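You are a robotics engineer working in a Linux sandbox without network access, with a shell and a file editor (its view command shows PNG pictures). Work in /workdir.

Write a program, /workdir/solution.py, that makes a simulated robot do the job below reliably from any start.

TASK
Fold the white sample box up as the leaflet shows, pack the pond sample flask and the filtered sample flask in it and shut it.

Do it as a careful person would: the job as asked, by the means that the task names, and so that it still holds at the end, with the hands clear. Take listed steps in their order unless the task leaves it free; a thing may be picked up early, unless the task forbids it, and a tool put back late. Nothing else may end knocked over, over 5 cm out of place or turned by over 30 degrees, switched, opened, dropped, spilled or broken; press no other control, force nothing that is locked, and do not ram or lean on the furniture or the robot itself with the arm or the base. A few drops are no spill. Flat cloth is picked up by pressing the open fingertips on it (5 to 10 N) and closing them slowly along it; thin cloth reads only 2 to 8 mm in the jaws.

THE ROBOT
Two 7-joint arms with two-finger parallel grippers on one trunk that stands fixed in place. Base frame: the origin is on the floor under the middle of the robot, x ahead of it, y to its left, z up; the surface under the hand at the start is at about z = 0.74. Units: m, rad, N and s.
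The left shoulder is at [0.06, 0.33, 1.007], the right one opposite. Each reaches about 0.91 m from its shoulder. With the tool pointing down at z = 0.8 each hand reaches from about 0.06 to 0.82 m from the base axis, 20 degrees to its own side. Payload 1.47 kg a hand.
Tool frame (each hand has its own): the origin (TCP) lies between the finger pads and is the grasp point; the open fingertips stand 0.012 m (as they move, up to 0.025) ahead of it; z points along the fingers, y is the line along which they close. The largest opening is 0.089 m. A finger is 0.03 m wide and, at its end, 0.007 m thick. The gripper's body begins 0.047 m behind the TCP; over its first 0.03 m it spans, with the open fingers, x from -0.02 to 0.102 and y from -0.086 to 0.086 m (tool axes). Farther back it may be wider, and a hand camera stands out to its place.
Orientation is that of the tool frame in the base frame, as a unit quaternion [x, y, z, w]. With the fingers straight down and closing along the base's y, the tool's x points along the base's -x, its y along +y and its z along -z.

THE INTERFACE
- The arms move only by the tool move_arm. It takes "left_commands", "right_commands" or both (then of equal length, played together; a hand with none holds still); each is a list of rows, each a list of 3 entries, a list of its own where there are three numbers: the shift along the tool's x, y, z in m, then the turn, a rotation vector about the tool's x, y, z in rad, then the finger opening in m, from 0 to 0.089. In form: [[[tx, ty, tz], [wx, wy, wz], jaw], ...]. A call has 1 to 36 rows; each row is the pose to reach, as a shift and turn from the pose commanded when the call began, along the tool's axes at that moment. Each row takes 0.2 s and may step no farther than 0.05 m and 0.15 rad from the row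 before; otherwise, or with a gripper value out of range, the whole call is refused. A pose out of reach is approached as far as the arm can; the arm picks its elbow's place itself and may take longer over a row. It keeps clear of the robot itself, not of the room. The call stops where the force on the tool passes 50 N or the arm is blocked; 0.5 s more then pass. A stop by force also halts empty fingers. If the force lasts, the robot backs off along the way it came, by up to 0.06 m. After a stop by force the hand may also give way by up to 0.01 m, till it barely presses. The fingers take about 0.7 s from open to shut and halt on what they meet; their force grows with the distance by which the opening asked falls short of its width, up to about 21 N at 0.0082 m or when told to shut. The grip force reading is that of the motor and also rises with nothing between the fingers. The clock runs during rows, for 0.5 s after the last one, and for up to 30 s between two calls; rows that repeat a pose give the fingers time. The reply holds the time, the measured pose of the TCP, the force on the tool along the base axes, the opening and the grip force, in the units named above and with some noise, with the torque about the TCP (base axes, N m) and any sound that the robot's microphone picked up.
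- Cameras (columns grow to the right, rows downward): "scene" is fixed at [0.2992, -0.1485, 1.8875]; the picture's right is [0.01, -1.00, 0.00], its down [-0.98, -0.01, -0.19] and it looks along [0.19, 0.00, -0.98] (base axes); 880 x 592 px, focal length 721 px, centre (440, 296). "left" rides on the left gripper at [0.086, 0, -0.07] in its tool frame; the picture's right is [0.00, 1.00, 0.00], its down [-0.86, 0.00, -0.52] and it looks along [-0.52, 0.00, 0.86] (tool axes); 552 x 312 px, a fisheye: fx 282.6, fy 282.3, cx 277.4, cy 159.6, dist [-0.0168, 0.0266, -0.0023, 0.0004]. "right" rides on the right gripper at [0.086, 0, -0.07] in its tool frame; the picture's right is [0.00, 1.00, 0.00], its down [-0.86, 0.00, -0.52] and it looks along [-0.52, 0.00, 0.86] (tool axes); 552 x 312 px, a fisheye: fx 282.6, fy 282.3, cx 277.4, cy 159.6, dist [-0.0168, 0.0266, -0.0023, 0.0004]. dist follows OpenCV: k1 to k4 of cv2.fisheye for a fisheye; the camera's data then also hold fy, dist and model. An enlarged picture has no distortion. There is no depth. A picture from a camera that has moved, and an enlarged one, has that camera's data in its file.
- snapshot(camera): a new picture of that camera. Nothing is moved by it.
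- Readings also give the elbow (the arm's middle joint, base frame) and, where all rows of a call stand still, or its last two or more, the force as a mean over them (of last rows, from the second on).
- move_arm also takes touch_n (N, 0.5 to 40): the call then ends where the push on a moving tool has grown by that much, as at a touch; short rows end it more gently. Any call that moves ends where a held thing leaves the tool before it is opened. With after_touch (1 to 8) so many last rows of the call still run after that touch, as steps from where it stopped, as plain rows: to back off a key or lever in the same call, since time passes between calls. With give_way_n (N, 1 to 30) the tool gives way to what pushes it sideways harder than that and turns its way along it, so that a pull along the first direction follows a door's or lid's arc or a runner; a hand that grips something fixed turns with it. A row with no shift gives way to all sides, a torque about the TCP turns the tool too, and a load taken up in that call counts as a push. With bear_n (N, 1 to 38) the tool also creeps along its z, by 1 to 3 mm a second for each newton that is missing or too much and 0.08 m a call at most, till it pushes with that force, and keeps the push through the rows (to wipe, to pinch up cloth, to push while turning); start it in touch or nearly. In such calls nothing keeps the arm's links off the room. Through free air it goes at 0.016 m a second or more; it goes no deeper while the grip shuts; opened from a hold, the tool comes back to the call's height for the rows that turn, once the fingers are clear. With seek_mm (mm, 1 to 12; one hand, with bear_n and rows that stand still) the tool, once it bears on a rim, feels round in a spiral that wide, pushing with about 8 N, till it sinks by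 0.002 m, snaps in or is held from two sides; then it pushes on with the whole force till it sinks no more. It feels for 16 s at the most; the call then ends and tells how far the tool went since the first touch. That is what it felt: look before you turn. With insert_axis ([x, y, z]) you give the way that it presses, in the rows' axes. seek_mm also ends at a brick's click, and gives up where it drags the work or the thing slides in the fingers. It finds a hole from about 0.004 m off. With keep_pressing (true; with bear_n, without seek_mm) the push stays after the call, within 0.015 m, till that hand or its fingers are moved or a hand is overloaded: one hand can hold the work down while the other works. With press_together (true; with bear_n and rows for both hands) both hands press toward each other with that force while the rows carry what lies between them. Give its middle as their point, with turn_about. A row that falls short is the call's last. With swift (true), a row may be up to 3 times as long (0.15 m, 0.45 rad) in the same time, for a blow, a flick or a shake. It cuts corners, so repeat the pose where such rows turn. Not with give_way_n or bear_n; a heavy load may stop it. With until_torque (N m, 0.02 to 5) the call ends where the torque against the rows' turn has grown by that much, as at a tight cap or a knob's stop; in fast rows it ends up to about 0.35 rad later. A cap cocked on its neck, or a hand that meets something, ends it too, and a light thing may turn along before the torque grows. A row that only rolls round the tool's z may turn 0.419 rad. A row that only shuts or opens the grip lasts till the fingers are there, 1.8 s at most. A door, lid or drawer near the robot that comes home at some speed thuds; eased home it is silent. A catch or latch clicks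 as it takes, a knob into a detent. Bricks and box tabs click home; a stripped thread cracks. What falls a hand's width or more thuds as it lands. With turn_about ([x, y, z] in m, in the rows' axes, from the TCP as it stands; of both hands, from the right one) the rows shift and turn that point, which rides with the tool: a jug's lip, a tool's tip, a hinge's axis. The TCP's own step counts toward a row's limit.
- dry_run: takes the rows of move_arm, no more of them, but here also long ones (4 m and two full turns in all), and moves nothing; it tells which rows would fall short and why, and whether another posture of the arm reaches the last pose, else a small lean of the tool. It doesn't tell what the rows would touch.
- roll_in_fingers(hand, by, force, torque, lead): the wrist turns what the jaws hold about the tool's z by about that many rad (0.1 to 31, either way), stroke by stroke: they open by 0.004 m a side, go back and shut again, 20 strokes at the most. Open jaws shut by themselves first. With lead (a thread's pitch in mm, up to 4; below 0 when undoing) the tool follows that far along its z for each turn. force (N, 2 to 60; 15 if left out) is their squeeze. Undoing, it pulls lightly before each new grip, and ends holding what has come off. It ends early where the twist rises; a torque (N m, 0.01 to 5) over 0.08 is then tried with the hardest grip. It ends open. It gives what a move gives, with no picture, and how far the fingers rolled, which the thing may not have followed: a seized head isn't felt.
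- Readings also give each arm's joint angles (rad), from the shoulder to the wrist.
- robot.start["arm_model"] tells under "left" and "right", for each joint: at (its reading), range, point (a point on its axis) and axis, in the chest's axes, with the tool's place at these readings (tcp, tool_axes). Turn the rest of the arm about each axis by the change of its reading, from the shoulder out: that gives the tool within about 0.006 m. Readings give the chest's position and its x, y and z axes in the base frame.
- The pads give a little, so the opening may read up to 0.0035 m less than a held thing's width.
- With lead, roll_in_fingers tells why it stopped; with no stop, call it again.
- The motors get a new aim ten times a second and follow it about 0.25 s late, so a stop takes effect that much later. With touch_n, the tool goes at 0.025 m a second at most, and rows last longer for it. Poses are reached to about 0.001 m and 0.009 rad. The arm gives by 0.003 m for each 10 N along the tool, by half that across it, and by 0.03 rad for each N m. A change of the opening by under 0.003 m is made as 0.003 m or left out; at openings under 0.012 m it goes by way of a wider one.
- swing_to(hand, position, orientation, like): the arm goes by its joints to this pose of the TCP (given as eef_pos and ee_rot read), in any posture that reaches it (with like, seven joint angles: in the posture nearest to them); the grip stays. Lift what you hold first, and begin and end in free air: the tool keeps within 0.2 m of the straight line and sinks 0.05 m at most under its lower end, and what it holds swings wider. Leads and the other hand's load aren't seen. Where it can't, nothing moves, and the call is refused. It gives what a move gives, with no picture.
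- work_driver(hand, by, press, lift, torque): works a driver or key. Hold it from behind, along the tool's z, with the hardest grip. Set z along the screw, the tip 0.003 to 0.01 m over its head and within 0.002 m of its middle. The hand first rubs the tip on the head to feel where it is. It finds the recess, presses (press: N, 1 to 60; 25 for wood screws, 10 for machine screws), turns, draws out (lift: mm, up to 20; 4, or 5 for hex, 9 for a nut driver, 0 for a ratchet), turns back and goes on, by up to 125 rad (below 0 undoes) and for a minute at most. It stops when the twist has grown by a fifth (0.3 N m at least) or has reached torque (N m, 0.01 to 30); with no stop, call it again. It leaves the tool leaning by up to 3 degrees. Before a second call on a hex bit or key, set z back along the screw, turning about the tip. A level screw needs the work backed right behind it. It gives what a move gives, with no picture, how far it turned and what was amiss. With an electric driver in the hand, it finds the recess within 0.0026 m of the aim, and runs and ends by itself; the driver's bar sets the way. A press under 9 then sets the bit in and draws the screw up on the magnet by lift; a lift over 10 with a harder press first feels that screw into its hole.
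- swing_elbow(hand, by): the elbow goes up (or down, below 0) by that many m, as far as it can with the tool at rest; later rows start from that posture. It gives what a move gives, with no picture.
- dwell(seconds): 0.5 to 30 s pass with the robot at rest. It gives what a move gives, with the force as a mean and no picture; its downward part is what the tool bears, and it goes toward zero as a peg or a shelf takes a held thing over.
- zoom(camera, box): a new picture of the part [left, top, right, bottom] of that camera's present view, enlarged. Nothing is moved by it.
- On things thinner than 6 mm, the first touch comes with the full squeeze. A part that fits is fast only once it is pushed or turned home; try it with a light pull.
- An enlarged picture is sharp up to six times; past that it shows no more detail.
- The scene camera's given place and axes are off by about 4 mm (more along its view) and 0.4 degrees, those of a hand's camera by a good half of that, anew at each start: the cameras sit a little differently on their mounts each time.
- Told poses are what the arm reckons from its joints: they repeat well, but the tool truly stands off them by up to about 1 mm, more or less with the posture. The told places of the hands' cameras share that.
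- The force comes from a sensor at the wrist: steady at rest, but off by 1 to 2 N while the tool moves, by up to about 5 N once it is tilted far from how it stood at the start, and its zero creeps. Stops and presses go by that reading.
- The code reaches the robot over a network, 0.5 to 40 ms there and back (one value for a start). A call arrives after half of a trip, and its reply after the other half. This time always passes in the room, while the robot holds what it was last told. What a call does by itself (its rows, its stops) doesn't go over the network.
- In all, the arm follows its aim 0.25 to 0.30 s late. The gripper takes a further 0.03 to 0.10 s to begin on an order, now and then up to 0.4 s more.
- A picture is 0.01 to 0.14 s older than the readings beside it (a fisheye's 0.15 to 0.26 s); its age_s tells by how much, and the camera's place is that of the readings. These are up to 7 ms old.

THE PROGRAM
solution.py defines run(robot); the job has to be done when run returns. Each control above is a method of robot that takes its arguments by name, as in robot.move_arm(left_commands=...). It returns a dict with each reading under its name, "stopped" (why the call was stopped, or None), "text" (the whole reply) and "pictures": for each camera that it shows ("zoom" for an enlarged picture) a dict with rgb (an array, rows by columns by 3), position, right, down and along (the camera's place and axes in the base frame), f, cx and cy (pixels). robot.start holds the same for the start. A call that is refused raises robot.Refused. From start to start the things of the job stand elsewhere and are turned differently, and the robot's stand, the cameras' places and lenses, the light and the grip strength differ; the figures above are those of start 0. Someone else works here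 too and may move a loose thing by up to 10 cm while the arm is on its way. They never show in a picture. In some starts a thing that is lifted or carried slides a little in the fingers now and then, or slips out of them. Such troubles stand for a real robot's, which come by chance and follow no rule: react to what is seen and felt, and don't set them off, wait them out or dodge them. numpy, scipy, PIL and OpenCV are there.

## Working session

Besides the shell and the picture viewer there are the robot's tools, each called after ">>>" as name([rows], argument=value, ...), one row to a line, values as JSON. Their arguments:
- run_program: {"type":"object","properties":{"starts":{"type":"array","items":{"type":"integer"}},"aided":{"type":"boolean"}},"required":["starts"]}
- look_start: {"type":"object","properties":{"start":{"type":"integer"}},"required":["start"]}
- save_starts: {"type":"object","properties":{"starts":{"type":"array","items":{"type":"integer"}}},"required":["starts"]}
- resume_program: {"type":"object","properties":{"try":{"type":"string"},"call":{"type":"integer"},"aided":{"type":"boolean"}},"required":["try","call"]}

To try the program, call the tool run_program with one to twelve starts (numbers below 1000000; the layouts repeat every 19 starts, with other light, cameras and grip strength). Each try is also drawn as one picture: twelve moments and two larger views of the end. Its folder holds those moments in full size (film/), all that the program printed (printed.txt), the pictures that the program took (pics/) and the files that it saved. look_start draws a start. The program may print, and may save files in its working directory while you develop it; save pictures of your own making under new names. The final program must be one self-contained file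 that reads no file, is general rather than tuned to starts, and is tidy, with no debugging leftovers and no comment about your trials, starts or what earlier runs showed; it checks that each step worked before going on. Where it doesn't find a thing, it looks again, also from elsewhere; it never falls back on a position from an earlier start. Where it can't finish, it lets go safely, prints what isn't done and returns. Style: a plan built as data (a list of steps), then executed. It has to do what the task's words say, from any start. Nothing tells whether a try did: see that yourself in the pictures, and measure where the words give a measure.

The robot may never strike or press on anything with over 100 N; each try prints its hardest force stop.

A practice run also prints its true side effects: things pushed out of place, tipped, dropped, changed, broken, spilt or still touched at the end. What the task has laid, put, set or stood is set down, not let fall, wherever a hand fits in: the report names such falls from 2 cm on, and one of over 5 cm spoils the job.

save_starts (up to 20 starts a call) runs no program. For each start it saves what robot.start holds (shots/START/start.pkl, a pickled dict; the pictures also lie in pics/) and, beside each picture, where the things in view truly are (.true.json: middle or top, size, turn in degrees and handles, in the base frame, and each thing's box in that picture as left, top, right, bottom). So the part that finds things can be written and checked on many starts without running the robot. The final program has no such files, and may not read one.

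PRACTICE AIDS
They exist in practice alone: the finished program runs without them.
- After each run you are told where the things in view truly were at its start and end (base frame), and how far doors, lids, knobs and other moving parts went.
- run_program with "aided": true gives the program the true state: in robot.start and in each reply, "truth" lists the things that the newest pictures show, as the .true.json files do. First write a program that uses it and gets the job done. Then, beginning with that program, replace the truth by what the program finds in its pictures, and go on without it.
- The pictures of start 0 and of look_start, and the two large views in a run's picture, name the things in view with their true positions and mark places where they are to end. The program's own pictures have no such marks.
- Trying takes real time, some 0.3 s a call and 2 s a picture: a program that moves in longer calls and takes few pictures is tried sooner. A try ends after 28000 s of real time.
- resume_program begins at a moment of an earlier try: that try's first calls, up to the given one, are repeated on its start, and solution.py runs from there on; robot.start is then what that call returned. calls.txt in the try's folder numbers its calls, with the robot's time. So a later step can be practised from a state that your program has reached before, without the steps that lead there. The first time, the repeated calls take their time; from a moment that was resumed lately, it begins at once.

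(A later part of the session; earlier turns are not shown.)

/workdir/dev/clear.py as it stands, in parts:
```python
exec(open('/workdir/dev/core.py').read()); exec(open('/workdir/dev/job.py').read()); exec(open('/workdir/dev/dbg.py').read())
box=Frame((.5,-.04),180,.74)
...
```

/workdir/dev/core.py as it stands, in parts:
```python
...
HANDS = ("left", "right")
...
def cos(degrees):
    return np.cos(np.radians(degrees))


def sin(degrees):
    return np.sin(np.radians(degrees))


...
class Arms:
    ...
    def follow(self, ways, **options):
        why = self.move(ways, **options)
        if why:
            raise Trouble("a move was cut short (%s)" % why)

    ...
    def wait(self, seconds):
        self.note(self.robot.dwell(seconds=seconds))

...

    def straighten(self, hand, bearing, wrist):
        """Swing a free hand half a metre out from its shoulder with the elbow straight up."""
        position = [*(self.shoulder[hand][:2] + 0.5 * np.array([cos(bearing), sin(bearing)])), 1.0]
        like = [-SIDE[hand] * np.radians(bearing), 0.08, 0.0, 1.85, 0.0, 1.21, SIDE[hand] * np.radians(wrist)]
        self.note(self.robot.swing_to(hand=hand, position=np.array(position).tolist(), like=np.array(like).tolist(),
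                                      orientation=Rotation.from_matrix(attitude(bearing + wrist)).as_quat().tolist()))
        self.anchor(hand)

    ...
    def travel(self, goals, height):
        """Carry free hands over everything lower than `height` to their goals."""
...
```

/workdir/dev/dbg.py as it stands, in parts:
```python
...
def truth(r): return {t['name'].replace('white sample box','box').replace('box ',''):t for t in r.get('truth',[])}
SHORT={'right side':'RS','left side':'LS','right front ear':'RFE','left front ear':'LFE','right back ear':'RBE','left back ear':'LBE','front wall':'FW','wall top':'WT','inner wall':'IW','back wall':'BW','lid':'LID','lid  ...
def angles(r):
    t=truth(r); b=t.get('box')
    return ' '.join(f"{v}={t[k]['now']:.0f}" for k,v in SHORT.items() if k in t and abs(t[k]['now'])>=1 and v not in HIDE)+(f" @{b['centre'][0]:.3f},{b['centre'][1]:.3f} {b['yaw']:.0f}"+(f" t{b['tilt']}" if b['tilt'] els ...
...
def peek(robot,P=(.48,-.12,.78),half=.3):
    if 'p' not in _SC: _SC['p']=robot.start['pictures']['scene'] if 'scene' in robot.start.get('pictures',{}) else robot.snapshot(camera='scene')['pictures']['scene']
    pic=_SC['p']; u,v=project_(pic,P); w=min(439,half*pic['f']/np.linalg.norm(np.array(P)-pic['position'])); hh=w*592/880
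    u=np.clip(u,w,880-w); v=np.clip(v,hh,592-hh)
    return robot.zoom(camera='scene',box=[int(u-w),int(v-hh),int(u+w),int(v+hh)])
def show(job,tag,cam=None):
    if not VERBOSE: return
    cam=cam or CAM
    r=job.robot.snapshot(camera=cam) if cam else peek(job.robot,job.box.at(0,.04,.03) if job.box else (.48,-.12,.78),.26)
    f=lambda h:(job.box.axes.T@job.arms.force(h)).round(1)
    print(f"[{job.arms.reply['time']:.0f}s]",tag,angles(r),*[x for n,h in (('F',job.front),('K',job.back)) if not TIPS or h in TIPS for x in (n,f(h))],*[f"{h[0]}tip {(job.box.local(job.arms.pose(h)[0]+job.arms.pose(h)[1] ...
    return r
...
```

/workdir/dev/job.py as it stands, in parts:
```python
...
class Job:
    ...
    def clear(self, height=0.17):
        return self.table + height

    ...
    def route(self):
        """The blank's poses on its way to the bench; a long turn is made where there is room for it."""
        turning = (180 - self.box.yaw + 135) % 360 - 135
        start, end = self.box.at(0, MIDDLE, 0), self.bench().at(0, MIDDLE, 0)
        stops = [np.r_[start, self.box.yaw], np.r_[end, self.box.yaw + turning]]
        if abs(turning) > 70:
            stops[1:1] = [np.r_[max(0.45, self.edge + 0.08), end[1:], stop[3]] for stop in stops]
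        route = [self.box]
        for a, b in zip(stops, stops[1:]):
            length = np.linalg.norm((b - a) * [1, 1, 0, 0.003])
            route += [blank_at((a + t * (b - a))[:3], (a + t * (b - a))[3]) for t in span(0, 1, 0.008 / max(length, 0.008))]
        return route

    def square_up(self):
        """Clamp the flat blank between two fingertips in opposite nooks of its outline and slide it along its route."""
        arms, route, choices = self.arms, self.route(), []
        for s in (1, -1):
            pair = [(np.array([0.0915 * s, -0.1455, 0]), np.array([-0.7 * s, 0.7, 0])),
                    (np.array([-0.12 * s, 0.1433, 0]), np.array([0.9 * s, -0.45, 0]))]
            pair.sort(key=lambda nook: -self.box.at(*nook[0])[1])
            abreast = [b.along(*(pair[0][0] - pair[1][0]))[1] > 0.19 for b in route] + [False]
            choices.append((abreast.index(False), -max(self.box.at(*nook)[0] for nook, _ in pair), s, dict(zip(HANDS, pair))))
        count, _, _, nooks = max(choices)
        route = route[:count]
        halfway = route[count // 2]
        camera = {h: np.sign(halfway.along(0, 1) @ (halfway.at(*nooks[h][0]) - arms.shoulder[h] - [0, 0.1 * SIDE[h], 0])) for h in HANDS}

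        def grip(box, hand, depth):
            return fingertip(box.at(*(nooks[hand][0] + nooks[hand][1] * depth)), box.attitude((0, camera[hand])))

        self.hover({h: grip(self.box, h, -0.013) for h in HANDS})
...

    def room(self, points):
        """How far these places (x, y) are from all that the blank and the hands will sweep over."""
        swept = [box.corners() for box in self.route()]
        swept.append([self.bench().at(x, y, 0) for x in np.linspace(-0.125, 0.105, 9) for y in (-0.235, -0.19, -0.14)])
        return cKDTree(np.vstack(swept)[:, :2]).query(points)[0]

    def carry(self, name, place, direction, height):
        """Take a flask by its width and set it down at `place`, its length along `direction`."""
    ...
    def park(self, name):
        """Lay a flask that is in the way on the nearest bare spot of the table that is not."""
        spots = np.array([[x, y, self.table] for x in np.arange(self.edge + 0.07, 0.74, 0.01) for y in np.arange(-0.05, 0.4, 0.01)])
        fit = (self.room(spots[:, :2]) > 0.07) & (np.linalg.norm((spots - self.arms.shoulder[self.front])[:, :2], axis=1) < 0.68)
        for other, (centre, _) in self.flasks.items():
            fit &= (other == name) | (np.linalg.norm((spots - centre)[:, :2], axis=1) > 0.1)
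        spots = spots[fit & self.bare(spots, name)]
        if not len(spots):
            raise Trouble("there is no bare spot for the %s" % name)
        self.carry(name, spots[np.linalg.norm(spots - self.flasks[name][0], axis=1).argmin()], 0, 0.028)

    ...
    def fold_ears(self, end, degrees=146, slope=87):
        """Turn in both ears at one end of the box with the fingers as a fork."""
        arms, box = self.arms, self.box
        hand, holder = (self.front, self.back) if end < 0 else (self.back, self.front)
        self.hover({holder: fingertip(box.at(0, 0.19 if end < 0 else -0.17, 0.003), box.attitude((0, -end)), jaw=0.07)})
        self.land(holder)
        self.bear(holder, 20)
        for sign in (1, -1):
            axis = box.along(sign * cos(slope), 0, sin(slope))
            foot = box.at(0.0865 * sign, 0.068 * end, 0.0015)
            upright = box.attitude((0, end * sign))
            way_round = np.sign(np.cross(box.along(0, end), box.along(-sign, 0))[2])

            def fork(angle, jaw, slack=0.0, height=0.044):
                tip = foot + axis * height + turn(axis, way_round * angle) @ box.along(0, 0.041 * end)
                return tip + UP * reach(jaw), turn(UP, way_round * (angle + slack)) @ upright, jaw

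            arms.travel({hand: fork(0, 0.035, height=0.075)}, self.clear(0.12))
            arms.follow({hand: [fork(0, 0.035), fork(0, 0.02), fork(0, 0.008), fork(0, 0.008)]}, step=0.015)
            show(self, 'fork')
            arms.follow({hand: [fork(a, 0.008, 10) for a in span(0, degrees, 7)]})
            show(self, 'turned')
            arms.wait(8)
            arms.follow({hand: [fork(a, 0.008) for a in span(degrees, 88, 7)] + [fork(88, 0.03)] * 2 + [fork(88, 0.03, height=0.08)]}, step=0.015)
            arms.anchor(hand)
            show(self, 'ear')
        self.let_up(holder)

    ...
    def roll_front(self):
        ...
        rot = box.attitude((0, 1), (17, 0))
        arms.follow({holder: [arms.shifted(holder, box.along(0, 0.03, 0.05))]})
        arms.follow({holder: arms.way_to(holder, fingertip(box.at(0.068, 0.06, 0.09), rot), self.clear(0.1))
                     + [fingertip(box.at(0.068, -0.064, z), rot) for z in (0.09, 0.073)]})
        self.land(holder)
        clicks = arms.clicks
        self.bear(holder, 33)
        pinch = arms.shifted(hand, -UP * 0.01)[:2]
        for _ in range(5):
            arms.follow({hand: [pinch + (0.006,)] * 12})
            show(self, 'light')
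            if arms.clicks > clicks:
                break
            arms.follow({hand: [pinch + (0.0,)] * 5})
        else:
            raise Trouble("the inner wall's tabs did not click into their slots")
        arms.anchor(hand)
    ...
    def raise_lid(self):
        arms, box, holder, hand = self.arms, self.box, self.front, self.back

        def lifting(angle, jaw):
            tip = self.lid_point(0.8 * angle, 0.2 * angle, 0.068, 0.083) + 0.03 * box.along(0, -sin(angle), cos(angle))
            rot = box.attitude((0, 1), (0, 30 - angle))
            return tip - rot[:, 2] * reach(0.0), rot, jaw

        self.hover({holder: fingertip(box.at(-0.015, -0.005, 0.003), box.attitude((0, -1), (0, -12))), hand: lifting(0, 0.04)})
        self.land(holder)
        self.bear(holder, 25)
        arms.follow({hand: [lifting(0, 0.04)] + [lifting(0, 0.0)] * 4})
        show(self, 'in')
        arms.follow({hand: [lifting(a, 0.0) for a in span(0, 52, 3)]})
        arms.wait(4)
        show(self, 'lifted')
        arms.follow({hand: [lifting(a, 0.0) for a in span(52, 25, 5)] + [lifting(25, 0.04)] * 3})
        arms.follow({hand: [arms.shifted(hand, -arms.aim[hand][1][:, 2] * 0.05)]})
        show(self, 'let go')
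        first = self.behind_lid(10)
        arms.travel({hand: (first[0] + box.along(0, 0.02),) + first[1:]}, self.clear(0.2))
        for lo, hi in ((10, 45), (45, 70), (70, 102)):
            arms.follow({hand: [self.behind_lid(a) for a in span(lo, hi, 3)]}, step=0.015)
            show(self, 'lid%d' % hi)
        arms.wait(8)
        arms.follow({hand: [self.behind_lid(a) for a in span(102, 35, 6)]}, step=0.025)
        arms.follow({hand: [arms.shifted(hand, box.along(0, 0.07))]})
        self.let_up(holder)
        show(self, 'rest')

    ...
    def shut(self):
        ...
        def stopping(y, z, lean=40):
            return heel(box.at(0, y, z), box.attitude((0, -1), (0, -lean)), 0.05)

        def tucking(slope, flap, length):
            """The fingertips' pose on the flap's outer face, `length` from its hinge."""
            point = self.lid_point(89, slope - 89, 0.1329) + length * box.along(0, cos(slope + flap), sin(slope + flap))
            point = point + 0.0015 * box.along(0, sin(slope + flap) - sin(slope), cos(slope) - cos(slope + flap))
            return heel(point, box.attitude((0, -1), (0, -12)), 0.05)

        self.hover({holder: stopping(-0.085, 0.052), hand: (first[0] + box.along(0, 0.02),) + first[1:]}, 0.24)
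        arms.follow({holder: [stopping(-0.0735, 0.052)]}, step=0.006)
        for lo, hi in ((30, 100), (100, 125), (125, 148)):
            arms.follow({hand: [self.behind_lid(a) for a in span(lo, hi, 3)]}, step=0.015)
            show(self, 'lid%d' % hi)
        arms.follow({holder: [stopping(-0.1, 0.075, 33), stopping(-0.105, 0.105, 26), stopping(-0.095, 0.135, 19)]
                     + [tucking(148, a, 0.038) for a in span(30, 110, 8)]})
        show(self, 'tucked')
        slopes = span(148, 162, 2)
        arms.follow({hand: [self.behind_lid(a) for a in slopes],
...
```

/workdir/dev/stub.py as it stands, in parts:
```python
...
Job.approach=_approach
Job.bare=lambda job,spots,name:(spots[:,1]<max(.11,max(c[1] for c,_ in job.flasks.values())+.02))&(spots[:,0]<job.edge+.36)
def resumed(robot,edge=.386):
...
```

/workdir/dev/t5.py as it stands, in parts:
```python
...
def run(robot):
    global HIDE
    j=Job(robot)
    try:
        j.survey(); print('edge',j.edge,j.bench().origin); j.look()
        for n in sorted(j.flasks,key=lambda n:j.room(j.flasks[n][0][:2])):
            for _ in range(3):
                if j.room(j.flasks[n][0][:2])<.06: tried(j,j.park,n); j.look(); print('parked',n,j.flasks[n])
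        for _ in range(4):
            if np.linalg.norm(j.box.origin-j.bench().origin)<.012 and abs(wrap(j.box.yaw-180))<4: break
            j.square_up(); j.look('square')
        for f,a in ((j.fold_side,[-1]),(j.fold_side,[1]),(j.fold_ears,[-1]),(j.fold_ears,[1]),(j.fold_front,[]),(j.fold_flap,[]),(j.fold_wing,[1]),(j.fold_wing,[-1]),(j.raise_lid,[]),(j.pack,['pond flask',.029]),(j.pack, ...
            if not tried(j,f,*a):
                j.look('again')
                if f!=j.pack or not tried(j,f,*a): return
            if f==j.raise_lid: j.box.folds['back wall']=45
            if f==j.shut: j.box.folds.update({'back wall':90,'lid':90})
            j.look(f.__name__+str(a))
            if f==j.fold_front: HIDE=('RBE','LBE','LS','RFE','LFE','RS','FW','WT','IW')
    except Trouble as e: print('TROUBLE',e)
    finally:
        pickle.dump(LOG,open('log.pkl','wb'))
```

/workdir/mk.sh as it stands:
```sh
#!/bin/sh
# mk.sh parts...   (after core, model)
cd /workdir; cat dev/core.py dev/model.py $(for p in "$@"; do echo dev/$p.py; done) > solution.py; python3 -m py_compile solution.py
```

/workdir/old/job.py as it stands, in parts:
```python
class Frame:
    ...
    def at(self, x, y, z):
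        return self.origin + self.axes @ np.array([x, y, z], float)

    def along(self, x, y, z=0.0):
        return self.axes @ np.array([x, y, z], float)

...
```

>>> resume_program(try="043_start8", call=320, aided=true)

```text
start 8: the program ran to its end; ended at 651 s after 41 calls; force stops 0; side effects: none; picture: runs/044_start8/film.png
truly, at the start (base frame, m): white sample box middle [0.537, 0.027, 0.741], turned -168.0 degrees; pond sample flask middle [0.729, 0.17, 0.749], turned -31.0 degrees; white sample box inside top [0.537, 0.025, 0.743], turned -168.0 degrees; filtered sample flask middle [0.769, 0.263, 0.749], turned 21.0 degrees; white sample box inner wall middle [0.503, 0.19, 0.741], turned to -0.0 degrees (shut 90.0, open 0.0); white sample box wall top middle [0.51, 0.158, 0.741], turned to -0.0 degrees (shut 90.0, open 0.0); white sample box right front ear middle [0.403, 0.099, 0.741], turned to -0.0 degrees (shut 90.0, open 0.0); white sample box right back ear middle [0.443, -0.092, 0.741], turned to 0.0 degrees (shut 90.0, open 0.0); white sample box front wall middle [0.516, 0.126, 0.741], turned to -0.0 degrees (shut 90.0, open 0.0); white sample box right side middle [0.423, 0.003, 0.741], turned to -0.0 degrees (shut 90.0, open 0.0); white sample box right lid wing middle [0.475, -0.191, 0.741], turned to 0.0 degrees (shut 90.0, open 0.0); white sample box back wall middle [0.557, -0.072, 0.741], turned to -0.0 degrees (shut 90.0, open 0.0); white sample box left front ear middle [0.631, 0.146, 0.741], turned to -0.0 degrees (shut 90.0, open 0.0); white sample box lid middle [0.577, -0.166, 0.741], turned to -0.0 degrees (shut 90.0, open 0.0); white sample box lid flap middle [0.595, -0.256, 0.741], turned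 to -0.0 degrees (shut 90.0, open 0.0); white sample box left side middle [0.65, 0.05, 0.741], turned to -0.0 degrees (shut 90.0, open 0.0)
truly, at the end (base frame, m): white sample box middle [0.499, -0.046, 0.741], turned 179.0 degrees; pond sample flask middle [0.729, 0.17, 0.749], turned -31.0 degrees; filtered sample flask middle [0.769, 0.263, 0.749], turned 21.0 degrees; white sample box inner wall middle [0.5, 0.019, 0.772], turned to 94.1 degrees (shut 90.0, open 0.0); white sample box wall top middle [0.5, 0.022, 0.801], turned to 85.2 degrees (shut 90.0, open 0.0); white sample box front wall middle [0.5, 0.026, 0.771], turned to 89.5 degrees (shut 90.0, open 0.0); white sample box left side middle [0.586, -0.047, 0.771], turned to 88.9 degrees (shut 90.0, open 0.0); white sample box left back ear middle [0.555, -0.117, 0.772], turned to 86.8 degrees (shut 90.0, open 0.0); white sample box right side middle [0.412, -0.045, 0.771], turned to 89.0 degrees (shut 90.0, open 0.0); white sample box right back ear middle [0.44, -0.115, 0.772], turned to 87.1 degrees (shut 90.0, open 0.0); white sample box back wall middle [0.497, -0.14, 0.761], turned to 41.8 degrees (shut 90.0, open 0.0); white sample box lid flap middle [0.496, -0.255, 0.894], turned to 61.7 degrees (shut 90.0, open 0.0); white sample box lid middle [0.496, -0.211, 0.825], turned to 0.2 degrees (shut 90.0, open 0.0); white sample box left lid wing middle [0.58, -0.2, 0.844], turned to 86.6 degrees (shut 90.0, open 0.0); white sample box right lid wing middle [0.414, -0.198, 0.844], turned to 87.8 degrees (shut 90.0, open 0.0); box leaflet middle [0.927, -0.098, 0.873], turned -98.0 degrees
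truly, parts that move: white sample box inner wall turns from 90 (shut) to 0 (open) degrees: -0 at the start, -0 to 124 on the way, 94.1 at the end; white sample box wall top turns from 90 (shut) to 0 (open) degrees: -0 at the start, -0.3 to 86.8 on the way, 85.2 at the end; white sample box right front ear turns from 90 (shut) to 0 (open) degrees: -0 at the start, -21.4 to 146.6 on the way, 89.6 at the end; white sample box right back ear turns from 90 (shut) to 0 (open) degrees: 0 at the start, -21.4 to 147.1 on the way, 87.1 at the end; white sample box front wall turns from 90 (shut) to 0 (open) degrees: -0 at the start, -0.5 to 90.5 on the way, 89.5 at the end; white sample box right side turns from 90 (shut) to 0 (open) degrees: -0 at the start, -0.2 to 144.1 on the way, 89 at the end; white sample box right lid wing turns from 90 (shut) to 0 (open) degrees: 0 at the start, -0.3 to 147.6 on the way, 87.8 at the end; white sample box back wall turns from 90 (shut) to 0 (open) degrees: -0 at the start, -1.9 to 90.4 on the way, 41.8 at the end
ID=-1 FL=64 RW=89 LW=87 @0.499,-0.046 179 l F[ 6.2 -4.5 24. ] tip[-18.3  -2.7   6.2] err[-2.7  2.5 -0.8] lean[-0.3 12. ] r F[-2.6 -0.1  0.9] tip[ 82.1 198.5  30.2] err[-0.7 -0.2  0.4] lean[ -0.7 -29.9]
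[616s] BW=43 LID=8 FL=64 RW=88 LW=87 @0.499,-0.048 179 l F[ 5.5 -2.1 23.8] tip[-18.5  -0.9   6.4] err[-2.8  4.2 -0.6] lean[-0.5 12.3] r F[-2.3  1.5 -2. ] tip[ 83.3 135.7 111.7] err[ 0.5  0.4 -0. ] lean[-0.4 22. ]
[624s] BW=15 FL=64 RW=88 LW=87 @0.499,-0.047 179 l F[ 5.  -1.9 23.9] tip[-18.8  -1.    6.4] err[-3.1  4.1 -0.6] lean[-0.5 12.3] r F[0.1 0.7 0.6] tip[ 83.4 177.3  76.7] err[0.5 0.4 0. ] lean[-0.2 -4.9]
[624s] BW=15 FL=64 RW=88 LW=87 @0.499,-0.047 179 l F[ 4.8 -2.1 23.3] tip[-18.9  -1.    6.4] err[-3.2  4.1 -0.6] lean[-0.5 12.3] r F[-0.1  1.2  0.1] tip[ 84.1 181.7 126.5] err[1.2 0.5 0. ] lean[-0.2 -4.9]
[626s] BW=15 FL=64 RW=88 LW=87 @0.499,-0.047 179 l F[ 4.9 -2.  24.7] tip[-18.9  -1.    6.4] err[-3.2  4.1 -0.6] lean[-0.5 12.3] r F[-0.3  0.4  0.8] tip[  0.6 288.4 179. ] err[ 0.6 -0.1  1. ] lean[ -0.2 -25. ]
[628s] BW=15 FL=64 RW=88 LW=87 @0.499,-0.047 179 l F[ 6.  -2.4 26. ] tip[-19.2  -0.8   6.2] err[-3.5  4.3 -0.8] lean[-0.5 12.3] r F[0.3 0.3 0.8] tip[  0.6 288.3  11.2] err[ 0.6 -0.2 -1. ] lean[ -0.  -25.1]
[632s] BW=40 LID=7 FL=64 RW=88 LW=87 @0.500,-0.048 179 l F[ 5.7 -2.1 25.7] tip[-19.3  -0.7   6.2] err[-3.6  4.4 -0.8] lean[-0.5 12.3] r F[0.2 1.5 0.8] tip[ -0.3 218.6 113.8] err[-0.3  0.   0.3] lean[ -0.1 -24.9]
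[634s] BW=63 LID=9 FL=63 RW=88 LW=87 @0.500,-0.048 179 l F[ 5.5 -2.  25.5] tip[-19.6  -0.7   6.2] err[-3.8  4.4 -0.8] lean[-0.6 12.2] r F[-0.   1.3  1. ] tip[  0.  150.6 151.9] err[-0.   0.2  0.1] lean[  0.1 -24.9]
[637s] BW=90 LID=13 FL=62 RW=88 LW=87 @0.500,-0.048 179 l F[ 5.2 -3.  24.8] tip[-19.7  -0.7   6.3] err[-3.9  4.2 -0.7] lean[-0.6 12.7] r F[1.  4.9 3.2] tip[ -0.5  74.3 118.5] err[-0.5  1.8  1.1] lean[ -0.1 -24.9]
[649s] BW=43 FL=62 RW=88 LW=87 @0.500,-0.048 179 l F[ 3.7 -1.8 24.6] tip[-20.   -0.9   6.3] err[-4.2  4.2 -0.7] lean[-0.7 12.3] r F[0.3 0.3 0.8] tip[ -0.4 238.1  88.2] err[-0.4 -0.8  0.3] lean[ -0.1 -24.9]
[650s] BW=43 FL=62 RW=88 LW=87 @0.500,-0.048 179 l F[ 3.8 -2.4 25. ] tip[-20.   -0.9   6.3] err[-4.2  4.2 -0.7] lean[-0.7 12.3] r F[ 0.1 -0.1  0.9] tip[  0.1 308.1  87.7] err[ 0.1 -0.7 -0.2] lean[ -0. -25.]
[652s] BW=42 FL=62 RW=88 LW=87 @0.499,-0.046 179 l F[ 0.  -0.2  0.2] tip[-15.7  -5.2  18.9] err[  3.9  -4.2 -17.4] lean[ 0.2 12. ] r F[-0.1  0.1  0.9] tip[ -0.2 308.6  87.9] err[-0.1 -0.3  0. ] lean[ -0.1 -24.9]
```

```bash
cd /workdir && python3 - <<'E'
s=open('dev/job.py').read()
def rep(a,b):
    global s
    assert s.count(a)==1,(a,s.count(a))
    s=s.replace(a,b)
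rep("""            stops[1:1] = [np.r_[max(0.45, self.edge + 0.08), end[1:], stop[3]] for stop in stops]
""","""            for left in (turning, np.clip(turning, -85, 85)):
                aside = np.interp(abs(left), [0, 85, 175], [0, 0.12, 0])
                stops.insert(-1, np.r_[max(0.45, self.edge + 0.08), end[1] + aside, end[2], stops[-1][3] - left])
""")
rep("""            abreast = [b.along(*(pair[0][0] - pair[1][0]))[1] > 0.19 for b in route] + [False]
""","""            abreast = [b.along(*(pair[0][0] - pair[1][0]))[1] > 0.19
                       and all(arms.distance(h, b.at(*nook)) < 0.7 for h, (nook, _) in zip(HANDS, pair)) for b in route] + [False]
""")
rep("""    def room(self, points):
        \"\"\"How far these places (x, y) are from all that the blank and the hands will sweep over.\"\"\"
""","""    def room(self, centre, yaw):
        \"\"\"How far the axis of a flask lying so keeps from all that the blank and the hands will sweep over.\"\"\"
""")
rep("""        return cKDTree(np.vstack(swept)[:, :2]).query(points)[0]
""","""        swept = cKDTree(np.vstack(swept)[:, :2])
        return np.min([swept.query(centre[..., :2] + k * np.array([cos(yaw), sin(yaw)]))[0] for k in (-0.025, 0, 0.025)], axis=0)
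""")
rep("(self.room(spots[:, :2]) > 0.07) & (np.linalg.norm((spots - self.arms.shoulder[self.front])[:, :2], axis=1) < 0.68)","(self.room(spots, 0) > 0.052) & (self.arms.distance(self.front, spots) < 0.68)")
rep("""        arms.wait(4)
        show(self, 'lifted')""","""        arms.wait(8)
        show(self, 'lifted')""")
rep("""        arms.travel({hand: (first[0] + box.along(0, 0.02),) + first[1:]}, self.clear(0.2))""","""        self.glance('lid')
        arms.travel({hand: (first[0] + box.along(0, 0.05),) + first[1:]}, self.clear(0.2))
        arms.follow({hand: [first]}, step=0.015)""")
rep("hand: (first[0] + box.along(0, 0.02),) + first[1:]}, 0.24)","hand: (first[0] + box.along(0, 0.04),) + first[1:]}, 0.24)")
rep("""        arms.follow({holder: [stopping(-0.0735, 0.052)]}, step=0.006)""","""        arms.follow({holder: [stopping(-0.0735, 0.052)], hand: [first]}, step=0.01)""")
open('dev/job.py','w').write(s)
s=open('dev/core.py').read()
rep("    def straighten(self","""    def distance(self, hand, position):
        \"\"\"How far a place is from the hand's shoulder, seen from above.\"\"\"
        return np.linalg.norm((position - self.shoulder[hand])[..., :2], axis=-1)

    def straighten(self""")
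open('dev/core.py','w').write(s)
s=open('dev/t5.py').read()
s=s.replace("j.room(j.flasks[n][0][:2])<.06","j.room(*j.flasks[n])<.04").replace("j.room(j.flasks[n][0][:2])","j.room(*j.flasks[n])").replace("range(4)","range(5)")
open('dev/t5.py','w').write(s)
s=open('dev/stub.py').read()
rep("max(.11,","max(.125,")
open('dev/stub.py','w').write(s)
s=open('dev/dbg.py').read()
rep("def angles(r):","def angles(r,hide=None):")
open('dev/dbg.py','w').write(s)
E
./mk.sh job dbg stub t5
```

```text
(no output)
```

>>> run_program(starts=[2,14,8,11], aided=true)

```text
start 2: the program ran to its end; ended at 824 s after 442 calls; force stops 0; side effects: none; picture: runs/045_start2/film.png
truly, at the start (base frame, m): white sample box middle [0.54, -0.271, 0.741], turned 5.0 degrees; pond sample flask middle [0.468, 0.127, 0.749], turned -26.0 degrees; white sample box inside top [0.539, -0.269, 0.743], turned 5.0 degrees; filtered sample flask middle [0.574, 0.115, 0.749], turned 139.0 degrees; white sample box left front ear middle [0.432, -0.378, 0.741], turned to -0.0 degrees (shut 90.0, open 0.0); white sample box left side middle [0.424, -0.28, 0.741], turned to -0.0 degrees (shut 90.0, open 0.0); white sample box front wall middle [0.548, -0.372, 0.741], turned to -0.0 degrees (shut 90.0, open 0.0); white sample box wall top middle [0.551, -0.404, 0.741], turned to -0.0 degrees (shut 90.0, open 0.0); white sample box inner wall middle [0.554, -0.437, 0.741], turned to -0.0 degrees (shut 90.0, open 0.0); white sample box lid flap middle [0.515, 0.017, 0.741], turned to -0.0 degrees (shut 90.0, open 0.0); white sample box left back ear middle [0.416, -0.183, 0.741], turned to 0.0 degrees (shut 90.0, open 0.0); white sample box back wall middle [0.531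, -0.17, 0.741], turned to -0.0 degrees (shut 90.0, open 0.0); white sample box right front ear middle [0.663, -0.358, 0.741], turned to -0.0 degrees (shut 90.0, open 0.0); white sample box right side middle [0.655, -0.261, 0.741], turned to -0.0 degrees (shut 90.0, open 0.0); white sample box left lid wing middle [0.419, -0.08, 0.741], turned to 0.0 degrees (shut 90.0, open 0.0); white sample box lid middle [0.523, -0.074, 0.741], turned to 0.0 degrees (shut 90.0, open 0.0)
truly, at the end (base frame, m): white sample box middle [0.456, -0.076, 0.741], turned 178.0 degrees; white sample box wall top middle [0.458, -0.008, 0.801], turned to 86.6 degrees (shut 90.0, open 0.0); white sample box back wall middle [0.453, -0.149, 0.771], turned to 87.8 degrees (shut 90.0, open 0.0); white sample box lid flap middle [0.457, -0.016, 0.777], turned to 88.2 degrees (shut 90.0, open 0.0); white sample box front wall middle [0.458, -0.004, 0.771], turned to 89.5 degrees (shut 90.0, open 0.0); white sample box inner wall middle [0.458, -0.011, 0.772], turned to 92.7 degrees (shut 90.0, open 0.0); white sample box lid middle [0.455, -0.083, 0.801], turned to 91.5 degrees (shut 90.0, open 0.0); white sample box left lid wing middle [0.538, -0.082, 0.779], turned to 88.2 degrees (shut 90.0, open 0.0); white sample box right lid wing middle [0.373, -0.077, 0.779], turned to 88.2 degrees (shut 90.0, open 0.0); white sample box left side middle [0.542, -0.079, 0.771], turned to 89.3 degrees (shut 90.0, open 0.0); white sample box right side middle [0.369, -0.073, 0.771], turned to 89.3 degrees (shut 90.0, open 0.0); box leaflet middle [0.833, -0.222, 0.873], turned -92.0 degrees
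truly, parts that move: white sample box left front ear turns from 90 (shut) to 0 (open) degrees: -0 at the start, -13.1 to 145.9 on the way, 89.6 at the end; white sample box left side turns from 90 (shut) to 0 (open) degrees: -0 at the start, -0 to 141.1 on the way, 89.3 at the end; white sample box front wall turns from 90 (shut) to 0 (open) degrees: -0 at the start, -0.5 to 90.5 on the way, 89.5 at the end; white sample box wall top turns from 90 (shut) to 0 (open) degrees: -0 at the start, -0.4 to 88.5 on the way, 86.6 at the end; white sample box inner wall turns from 90 (shut) to 0 (open) degrees: -0 at the start, -0 to 124.4 on the way, 92.7 at the end; white sample box lid flap turns from 90 (shut) to 0 (open) degrees: -0 at the start, -0 to 112.1 on the way, 88.2 at the end; white sample box left back ear turns from 90 (shut) to 0 (open) degrees: 0 at the start, -13.1 to 152.9 on the way, 89.5 at the end; white sample box back wall turns from 90 (shut) to 0 (open) degrees: -0 at the start, -1.3 to 90.4 on the way, 87.8 at the end
[12s] survey  @0.540,-0.271 5
edge 0.2859 [ 0.4109 -0.19    0.74  ]
[61s] look  @0.540,-0.271 5
[93s] square  @0.471,-0.281 21
[129s] square  @0.508,-0.131 93
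[166s] square  @0.410,-0.191 -180
[219s] fold_side[-1] LS=84 LFE=-1 LBE=-1 @0.411,-0.193 -180
[277s] fold_side[1] RS=85 LS=84 RFE=-9 LFE=-1 LBE=-1 @0.416,-0.195 -180
[342s] fold_ears[-1] RS=83 LS=81 RFE=87 LFE=86 @0.416,-0.196 -180
[408s] fold_ears[1] RS=84 LS=84 RFE=87 LFE=86 @0.417,-0.197 -180
   note: heard = click, click
[496s] fold_front[] RS=89 LS=89 RFE=90 LFE=90 RBE=86 LBE=91 FW=90 WT=87 IW=92 @0.448,-0.066 179
   !! hands 9 mm apart at 7/14
[548s] fold_flap[] FL=65 @0.448,-0.068 179
[609s] fold_wing[1] FL=65 RW=88 @0.451,-0.070 179
[666s] fold_wing[-1] FL=65 LW=88 @0.454,-0.073 179
[730s] raise_lid[] BW=42 FL=65 RW=88 LW=88 @0.455,-0.076 178
gap 0.038
met True
[757s] pack['pond flask', 0.029] BW=42 FL=65 RW=88 LW=88 @0.455,-0.076 178
gap 0.038
met True
[785s] pack['filtered flask', -0.029] BW=42 FL=65 RW=88 LW=88 @0.455,-0.076 178
[824s] shut[] BW=88 LID=92 FL=88 RW=88 LW=88 @0.456,-0.076 178

start 14: the program ran to its end; ended at 832 s after 466 calls; force stops 0; side effects: none; picture: runs/045_start14/film.png
truly, at the start (base frame, m): white sample box middle [0.482, -0.246, 0.741], turned 153.0 degrees; pond sample flask middle [0.409, 0.017, 0.749], turned -120.0 degrees; white sample box inside top [0.481, -0.248, 0.743], turned 153.0 degrees; filtered sample flask middle [0.572, 0.055, 0.749], turned 87.0 degrees; white sample box back wall middle [0.436, -0.336, 0.741], turned to -0.0 degrees (shut 90.0, open 0.0); white sample box left back ear middle [0.541, -0.386, 0.741], turned to 0.0 degrees (shut 90.0, open 0.0); white sample box lid middle [0.393, -0.422, 0.741], turned to 0.0 degrees (shut 90.0, open 0.0); white sample box left lid wing middle [0.484, -0.472, 0.741], turned to 0.0 degrees (shut 90.0, open 0.0); white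 sample box left side middle [0.586, -0.299, 0.741], turned to -0.0 degrees (shut 90.0, open 0.0); white sample box right front ear middle [0.423, -0.106, 0.741], turned to -0.0 degrees (shut 90.0, open 0.0); white sample box right back ear middle [0.334, -0.281, 0.741], turned to 0.0 degrees (shut 90.0, open 0.0); white sample box right lid wing middle [0.298, -0.378, 0.741], turned to 0.0 degrees (shut 90.0, open 0.0); white sample box inner wall middle [0.557, -0.097, 0.741], turned to -0.0 degrees (shut 90.0, open 0.0); white sample box lid flap middle [0.351, -0.503, 0.741], turned to -0.0 degrees (shut 90.0, open 0.0); white sample box right side middle [0.378, -0.193, 0.741], turned to -0.0 degrees (shut 90.0, open 0.0); white sample box wall top middle [0.543, -0.126, 0.741], turned to -0.0 degrees (shut 90.0, open 0.0)
truly, at the end (base frame, m): white sample box wall top middle [0.455, -0.006, 0.801], turned to 84.7 degrees (shut 90.0, open 0.0); white sample box back wall middle [0.453, -0.146, 0.771], turned to 89.7 degrees (shut 90.0, open 0.0); white sample box front wall middle [0.455, -0.003, 0.771], turned to 89.5 degrees (shut 90.0, open 0.0); white sample box lid flap middle [0.454, -0.013, 0.775], turned to 89.8 degrees (shut 90.0, open 0.0); white sample box inner wall middle [0.454, -0.01, 0.772], turned to 94.6 degrees (shut 90.0, open 0.0); white sample box lid middle [0.454, -0.08, 0.8], turned to 90.3 degrees (shut 90.0, open 0.0); white sample box right lid wing middle [0.371, -0.075, 0.778], turned to 88.2 degrees (shut 90.0, open 0.0); white sample box left side middle [0.54, -0.076, 0.771], turned to 89.2 degrees (shut 90.0, open 0.0); white sample box right side middle [0.367, -0.073, 0.771], turned to 89.2 degrees (shut 90.0, open 0.0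); box leaflet middle [0.771, -0.248, 0.873], turned -83.0 degrees
truly, parts that move: white sample box back wall turns from 90 (shut) to 0 (open) degrees: -0 at the start, -1.9 to 90.4 on the way, 89.7 at the end; white sample box left back ear turns from 90 (shut) to 0 (open) degrees: 0 at the start, -10.2 to 147.3 on the way, 89.6 at the end; white sample box lid turns from 90 (shut) to 0 (open) degrees: 0 at the start, -0.7 to 90.3 on the way, 90.3 at the end; white sample box left lid wing turns from 90 (shut) to 0 (open) degrees: 0 at the start, 0 to 146.4 on the way, 88.2 at the end; white sample box left side turns from 90 (shut) to 0 (open) degrees: -0 at the start, -0 to 139.8 on the way, 89.2 at the end; white sample box right front ear turns from 90 (shut) to 0 (open) degrees: -0 at the start, -22.5 to 146.6 on the way, 89.6 at the end; white sample box right back ear turns from 90 (shut) to 0 (open) degrees: 0 at the start, -22.4 to 146.6 on the way, 89.6 at the end; white sample box right lid wing turns from 90 (shut) to 0 (open) degrees: 0 at the start, 0 to 147.4 on the way, 88.2 at the end
[9s] survey  @0.482,-0.246 153
edge 0.2858 [ 0.4108 -0.19    0.74  ]
[59s] look  @0.482,-0.246 153
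gap 0.0
TROUBLE the fingers did not close on the pond flask
[75s] look  @0.482,-0.246 153
parked pond flask (array([0.453, 0.094, 0.749]), -130.0)
gap 0.038
met True
[100s] look  @0.482,-0.246 153
parked pond flask (array([0.457, 0.1  , 0.749]), 180.0)
gap 0.038
met True
[127s] look  @0.482,-0.246 153
parked filtered flask (array([0.604, 0.081, 0.749]), -1.0)
[160s] square  @0.410,-0.191 -180
[217s] fold_side[-1] LS=83 LFE=-1 LBE=-1 @0.410,-0.193 180
[277s] fold_side[1] RS=85 LS=83 RFE=-10 LFE=-1 LBE=-1 @0.414,-0.196 -180
[343s] fold_ears[-1] RS=83 LS=80 RFE=87 LFE=86 LBE=-1 @0.415,-0.196 -180
[409s] fold_ears[1] RS=84 LS=80 RFE=87 LFE=86 @0.415,-0.197 -180
   note: heard = click, click
[504s] fold_front[] RS=89 LS=89 RFE=90 LFE=90 RBE=87 LBE=87 FW=90 WT=85 IW=94 @0.447,-0.065 180
   !! hands 9 mm apart at 7/14
[557s] fold_flap[] FL=64 @0.447,-0.067 -180
[619s] fold_wing[1] FL=64 RW=88 @0.451,-0.070 180
[677s] fold_wing[-1] FL=64 LW=87 @0.452,-0.073 180
[740s] raise_lid[] BW=42 FL=64 RW=88 LW=87 @0.454,-0.075 179
gap 0.038
met True
[766s] pack['pond flask', 0.029] BW=42 FL=64 RW=88 LW=87 @0.454,-0.075 179
gap 0.038
met True
[793s] pack['filtered flask', -0.029] BW=42 FL=64 RW=88 LW=87 @0.454,-0.075 179
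[832s] shut[] BW=90 LID=90 FL=90 RW=88 LW=88 @0.454,-0.075 179

start 8: the program ran to its end; ended at 295 s after 172 calls; force stops 1, the hardest at 50 N; side effects: none; picture: runs/045_start8/film.png
truly, at the start (base frame, m): white sample box middle [0.537, 0.027, 0.741], turned -168.0 degrees; pond sample flask middle [0.729, 0.17, 0.749], turned -31.0 degrees; white sample box inside top [0.537, 0.025, 0.743], turned -168.0 degrees; filtered sample flask middle [0.769, 0.263, 0.749], turned 21.0 degrees; white sample box inner wall middle [0.503, 0.19, 0.741], turned to -0.0 degrees (shut 90.0, open 0.0); white sample box wall top middle [0.51, 0.158, 0.741], turned to -0.0 degrees (shut 90.0, open 0.0); white sample box right front ear middle [0.403, 0.099, 0.741], turned to -0.0 degrees (shut 90.0, open 0.0); white sample box right back ear middle [0.443, -0.092, 0.741], turned to 0.0 degrees (shut 90.0, open 0.0); white sample box front wall middle [0.516, 0.126, 0.741], turned to -0.0 degrees (shut 90.0, open 0.0); white sample box right side middle [0.423, 0.003, 0.741], turned to -0.0 degrees (shut 90.0, open 0.0); white sample box right lid wing middle [0.475, -0.191, 0.741], turned to 0.0 degrees (shut 90.0, open 0.0); white sample box back wall middle [0.557, -0.072, 0.741], turned to -0.0 degrees (shut 90.0, open 0.0); white sample box left front ear middle [0.631, 0.146, 0.741], turned to -0.0 degrees (shut 90.0, open 0.0); white sample box lid middle [0.577, -0.166, 0.741], turned to -0.0 degrees (shut 90.0, open 0.0); white sample box lid flap middle [0.595, -0.256, 0.741], turned to -0.0 degrees (shut 90.0, open 0.0); white sample box left side middle [0.65, 0.05, 0.741], turned to -0.0 degrees (shut 90.0, open 0.0)
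truly, at the end (base frame, m): white sample box middle [0.499, -0.313, 0.742], turned -150.0 degrees; pond sample flask middle [0.729, 0.17, 0.749], turned -31.0 degrees; white sample box inside top [0.5, -0.314, 0.743], turned -150.0 degrees; filtered sample flask middle [0.769, 0.263, 0.749], turned 21.0 degrees; white sample box right back ear middle [0.47, -0.441, 0.772], turned to 15.6 degrees (shut 90.0, open 0.0); white sample box right side middle [0.415, -0.361, 0.769], turned to 68.6 degrees (shut 90.0, open 0.0); white sample box back wall middle [0.55, -0.401, 0.742], turned to 0.2 degrees (shut 90.0, open 0.0); white sample box left back ear middle [0.628, -0.352, 0.77], turned to -1.0 degrees (shut 90.0, open 0.0); white sample box lid middle [0.598, -0.484, 0.742], turned to -0.0 degrees (shut 90.0, open 0.0); white sample box right lid wing middle [0.509, -0.539, 0.742], turned to 0.1 degrees (shut 90.0, open 0.0); white sample box right front ear middle [0.404, -0.287, 0.78], turned to 86.1 degrees (shut 90.0, open 0.0); white sample box left side middle [0.579, -0.267, 0.771], turned to 80.3 degrees (shut 90.0, open 0.0); white sample box left front ear middle [0.519, -0.221, 0.776], turned to 86.5 degrees (shut 90.0, open 0.0); white sample box inner wall middle [0.416, -0.168, 0.742], turned to 0.2 degrees (shut 90.0, open 0.0); white sample box wall top middle [0.432, -0.197, 0.742], turned to 0.2 degrees (shut 90.0, open 0.0); white sample box left lid wing middle [0.69, -0.435, 0.742], turned to 0.1 degrees (shut 90.0, open 0.0)
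truly, parts that move: white sample box inner wall turns from 90 (shut) to 0 (open) degrees: -0 at the start, -0 to 0.3 on the way, 0.2 at the end; white sample box wall top turns from 90 (shut) to 0 (open) degrees: -0 at the start, -0 to 0.5 on the way, 0.2 at the end; white sample box right front ear turns from 90 (shut) to 0 (open) degrees: -0 at the start, -20.2 to 146.6 on the way, 86.1 at the end; white sample box right back ear turns from 90 (shut) to 0 (open) degrees: 0 at the start, -20.1 to 42.7 on the way, 15.6 at the end; white sample box front wall turns from 90 (shut) to 0 (open) degrees: -0 at the start, -1.1 to 0.6 on the way, 0.6 at the end; white sample box right side turns from 90 (shut) to 0 (open) degrees: -0 at the start, -0.2 to 143.6 on the way, 68.6 at the end; white sample box right lid wing turns from 90 (shut) to 0 (open) degrees: 0 at the start, -0.1 to 0.2 on the way, 0.1 at the end; white sample box back wall turns from 90 (shut) to 0 (open) degrees: -0 at the start, -1.6 to 0.3 on the way, 0.2 at the end
[12s] survey  @0.537,0.027 -168
edge 0.3862 [ 0.5012 -0.1609  0.74  ]
[65s] look  @0.537,0.027 -168
[96s] square  @0.501,-0.161 180
[150s] fold_side[-1] LS=83 LFE=-1 LBE=-1 @0.502,-0.164 180
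[208s] fold_side[1] RS=85 LS=83 RFE=-8 LFE=-1 LBE=-1 @0.506,-0.166 180
[272s] fold_ears[-1] RS=83 LS=80 RFE=86 LFE=87 LBE=-1 @0.506,-0.166 180
   stop: stopped in row 9 (left hand): the force on the tool passed its limit at 50 N (the readings are from after the stop); the commanded pose is now the mea [[-0.11, 0.003, 0.274, 2.546, -0.009, 0.583, 0.983]]
TROUBLE a move was cut short (stopped in row 9 (left hand): the force on the tool passed its limit at 50 N (the readings are from after the stop); the commanded pose is now the measured one)
   MOVED [ 0.506 -0.166  0.74 ] [ 0.499 -0.313  0.74 ]
[295s] again RS=69 LS=80 RFE=86 LFE=86 RBE=16 LBE=-1 @0.499,-0.313 -150

start 11: the program ran to its end; ended at 731 s after 398 calls; force stops 0; side effects: filtered flask was dropped, not set down; filtered sample flask was let fall 8 cm into its place; picture: runs/045_start11/film.png
truly, at the start (base frame, m): white sample box middle [0.531, -0.184, 0.741], turned -158.0 degrees; pond sample flask middle [0.422, 0.18, 0.749], turned 166.0 degrees; white sample box inside top [0.532, -0.186, 0.743], turned -158.0 degrees; filtered sample flask middle [0.645, 0.091, 0.749], turned -164.0 degrees; white sample box inner wall middle [0.468, -0.03, 0.741], turned to -0.0 degrees (shut 90.0, open 0.0); white sample box wall top middle [0.48, -0.06, 0.741], turned to -0.0 degrees (shut 90.0, open 0.0); white sample box right side middle [0.424, -0.229, 0.741], turned to -0.0 degrees (shut 90.0, open 0.0); white sample box right back ear middle [0.462, -0.319, 0.741], turned to 0.0 degrees (shut 90.0, open 0.0); white sample box right front ear middle [0.387, -0.138, 0.741], turned to -0.0 degrees (shut 90.0, open 0.0); white sample box front wall middle [0.493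, -0.091, 0.741], turned to -0.0 degrees (shut 90.0, open 0.0); white sample box left front ear middle [0.601, -0.05, 0.741], turned to -0.0 degrees (shut 90.0, open 0.0); white sample box back wall middle [0.57, -0.278, 0.741], turned to -0.0 degrees (shut 90.0, open 0.0); white sample box right lid wing middle [0.512, -0.409, 0.741], turned to 0.0 degrees (shut 90.0, open 0.0); white sample box lid middle [0.607, -0.366, 0.741], turned to -0.0 degrees (shut 90.0, open 0.0); white sample box left side middle [0.639, -0.14, 0.741], turned to -0.0 degrees (shut 90.0, open 0.0); white sample box left back ear middle [0.676, -0.23, 0.741], turned to 0.0 degrees (shut 90.0, open 0.0)
truly, at the end (base frame, m): white sample box middle [0.447, -0.074, 0.741], turned 179.0 degrees; pond sample flask middle [0.418, -0.078, 0.752], turned -91.0 degrees; white sample box inside top [0.447, -0.076, 0.743], turned 179.0 degrees; filtered sample flask middle [0.574, 0.099, 0.749], turned -129.0 degrees; white sample box lid flap middle [0.444, -0.282, 0.894], turned to 62.8 degrees (shut 90.0, open 0.0); white sample box wall top middle [0.448, -0.006, 0.801], turned to 85.1 degrees (shut 90.0, open 0.0); white sample box lid middle [0.445, -0.239, 0.826], turned to 0.2 degrees (shut 90.0, open 0.0); white sample box left side middle [0.534, -0.075, 0.771], turned to 88.9 degrees (shut 90.0, open 0.0); white sample box left lid wing middle [0.528, -0.228, 0.844], turned to 87.6 degrees (shut 90.0, open 0.0); white sample box front wall middle [0.448, -0.002, 0.771], turned to 89.5 degrees (shut 90.0, open 0.0); white sample box right lid wing middle [0.362, -0.226, 0.844], turned to 87.2 degrees (shut 90.0, open 0.0); white sample box inner wall middle [0.448, -0.009, 0.772],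 turned to 94.1 degrees (shut 90.0, open 0.0); white sample box left back ear middle [0.504, -0.145, 0.772], turned to 86.9 degrees (shut 90.0, open 0.0); white sample box back wall middle [0.446, -0.168, 0.761], turned to 41.9 degrees (shut 90.0, open 0.0); white sample box right back ear middle [0.389, -0.143, 0.772], turned to 86.7 degrees (shut 90.0, open 0.0); white sample box right side middle [0.36, -0.073, 0.771], turned to 89.0 degrees (shut 90.0, open 0.0)
truly, parts that move: white sample box inner wall turns from 90 (shut) to 0 (open) degrees: -0 at the start, -0 to 125 on the way, 94.1 at the end; white sample box wall top turns from 90 (shut) to 0 (open) degrees: -0 at the start, -0.6 to 86.8 on the way, 85.1 at the end; white sample box right side turns from 90 (shut) to 0 (open) degrees: -0 at the start, -0.2 to 143.5 on the way, 89 at the end; white sample box right back ear turns from 90 (shut) to 0 (open) degrees: 0 at the start, -19.9 to 146.5 on the way, 86.7 at the end; white sample box right front ear turns from 90 (shut) to 0 (open) degrees: -0 at the start, -19.9 to 147.7 on the way, 89.6 at the end; white sample box front wall turns from 90 (shut) to 0 (open) degrees: -0 at the start, -0.3 to 90.5 on the way, 89.5 at the end; white sample box left front ear turns from 90 (shut) to 0 (open) degrees: -0 at the start, -11.1 to 153.9 on the way, 89.6 at the end; white sample box back wall turns from 90 (shut) to 0 (open) degrees: -0 at the start, -2.9 to 90.4 on the way, 41.9 at the end
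[12s] survey  @0.531,-0.184 -158
edge 0.3352 [ 0.4532 -0.19    0.74  ]
[64s] look  @0.531,-0.184 -158
[94s] square  @0.453,-0.190 180
[149s] fold_side[-1] LS=83 LFE=-1 LBE=-1 @0.454,-0.193 180
[208s] fold_side[1] RS=85 LS=83 RFE=-8 LFE=-1 LBE=-1 @0.459,-0.195 180
[276s] fold_ears[-1] RS=82 LS=83 RFE=88 LFE=92 LBE=-1 @0.460,-0.195 -180
[341s] fold_ears[1] RS=83 LS=81 RFE=87 LFE=92 @0.460,-0.196 -180
   note: heard = click, click
[429s] fold_front[] RS=89 LS=89 RFE=90 LFE=90 RBE=87 LBE=87 FW=90 WT=86 IW=94 @0.439,-0.064 -180
   !! hands 8 mm apart at 7/14
[483s] fold_flap[] FL=63 @0.440,-0.066 -180
[545s] fold_wing[1] FL=63 RW=87 @0.444,-0.068 -180
[604s] fold_wing[-1] FL=63 LW=88 @0.445,-0.071 180
[668s] raise_lid[] BW=42 FL=63 RW=87 LW=88 @0.447,-0.074 179
gap 0.0381
met True
[694s] pack['pond flask', 0.029] BW=42 FL=63 RW=87 LW=88 @0.447,-0.074 179
gap 0.0
TROUBLE the fingers did not close on the filtered flask
[716s] again BW=42 FL=63 RW=87 LW=88 @0.447,-0.074 179
gap 0.0381
   stop: stopped in row 6 (left hand): the held thing left the tool; the commanded pose is now the measured one [[0.117, 0.565, 0.401, 1.644, -0.257, 0.986, 0.969]]
TROUBLE a move was cut short (stopped in row 6 (left hand): the held thing left the tool; the commanded pose is now the measured one)
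```

```bash
cd /workdir
tail -14 runs/045_start8/calls.txt | tr '\n' ';'; cat > dev/t6.py <<'E'
def run(robot):
    print(robot.start['text'][:900])
    print(angles(robot.snapshot(camera='scene')))
    peek(robot,(.5,-.2,.76),.35)
E
./mk.sh job dbg stub t6
```

```text
159 275.6 s snapshot;160 275.6 s snapshot;161 277.1 s move_arm;162 279.7 s move_arm;163 281.8 s move_arm;164 282.7 s move_arm;165 285.4 s move_arm;166 287.5 s move_arm;167 290.6 s move_arm;168 293.6 s move_arm;169 294.3 s move_arm;170 295.3 s dwell;171 295.3 s snapshot;172 295.4 s snapshot;
```

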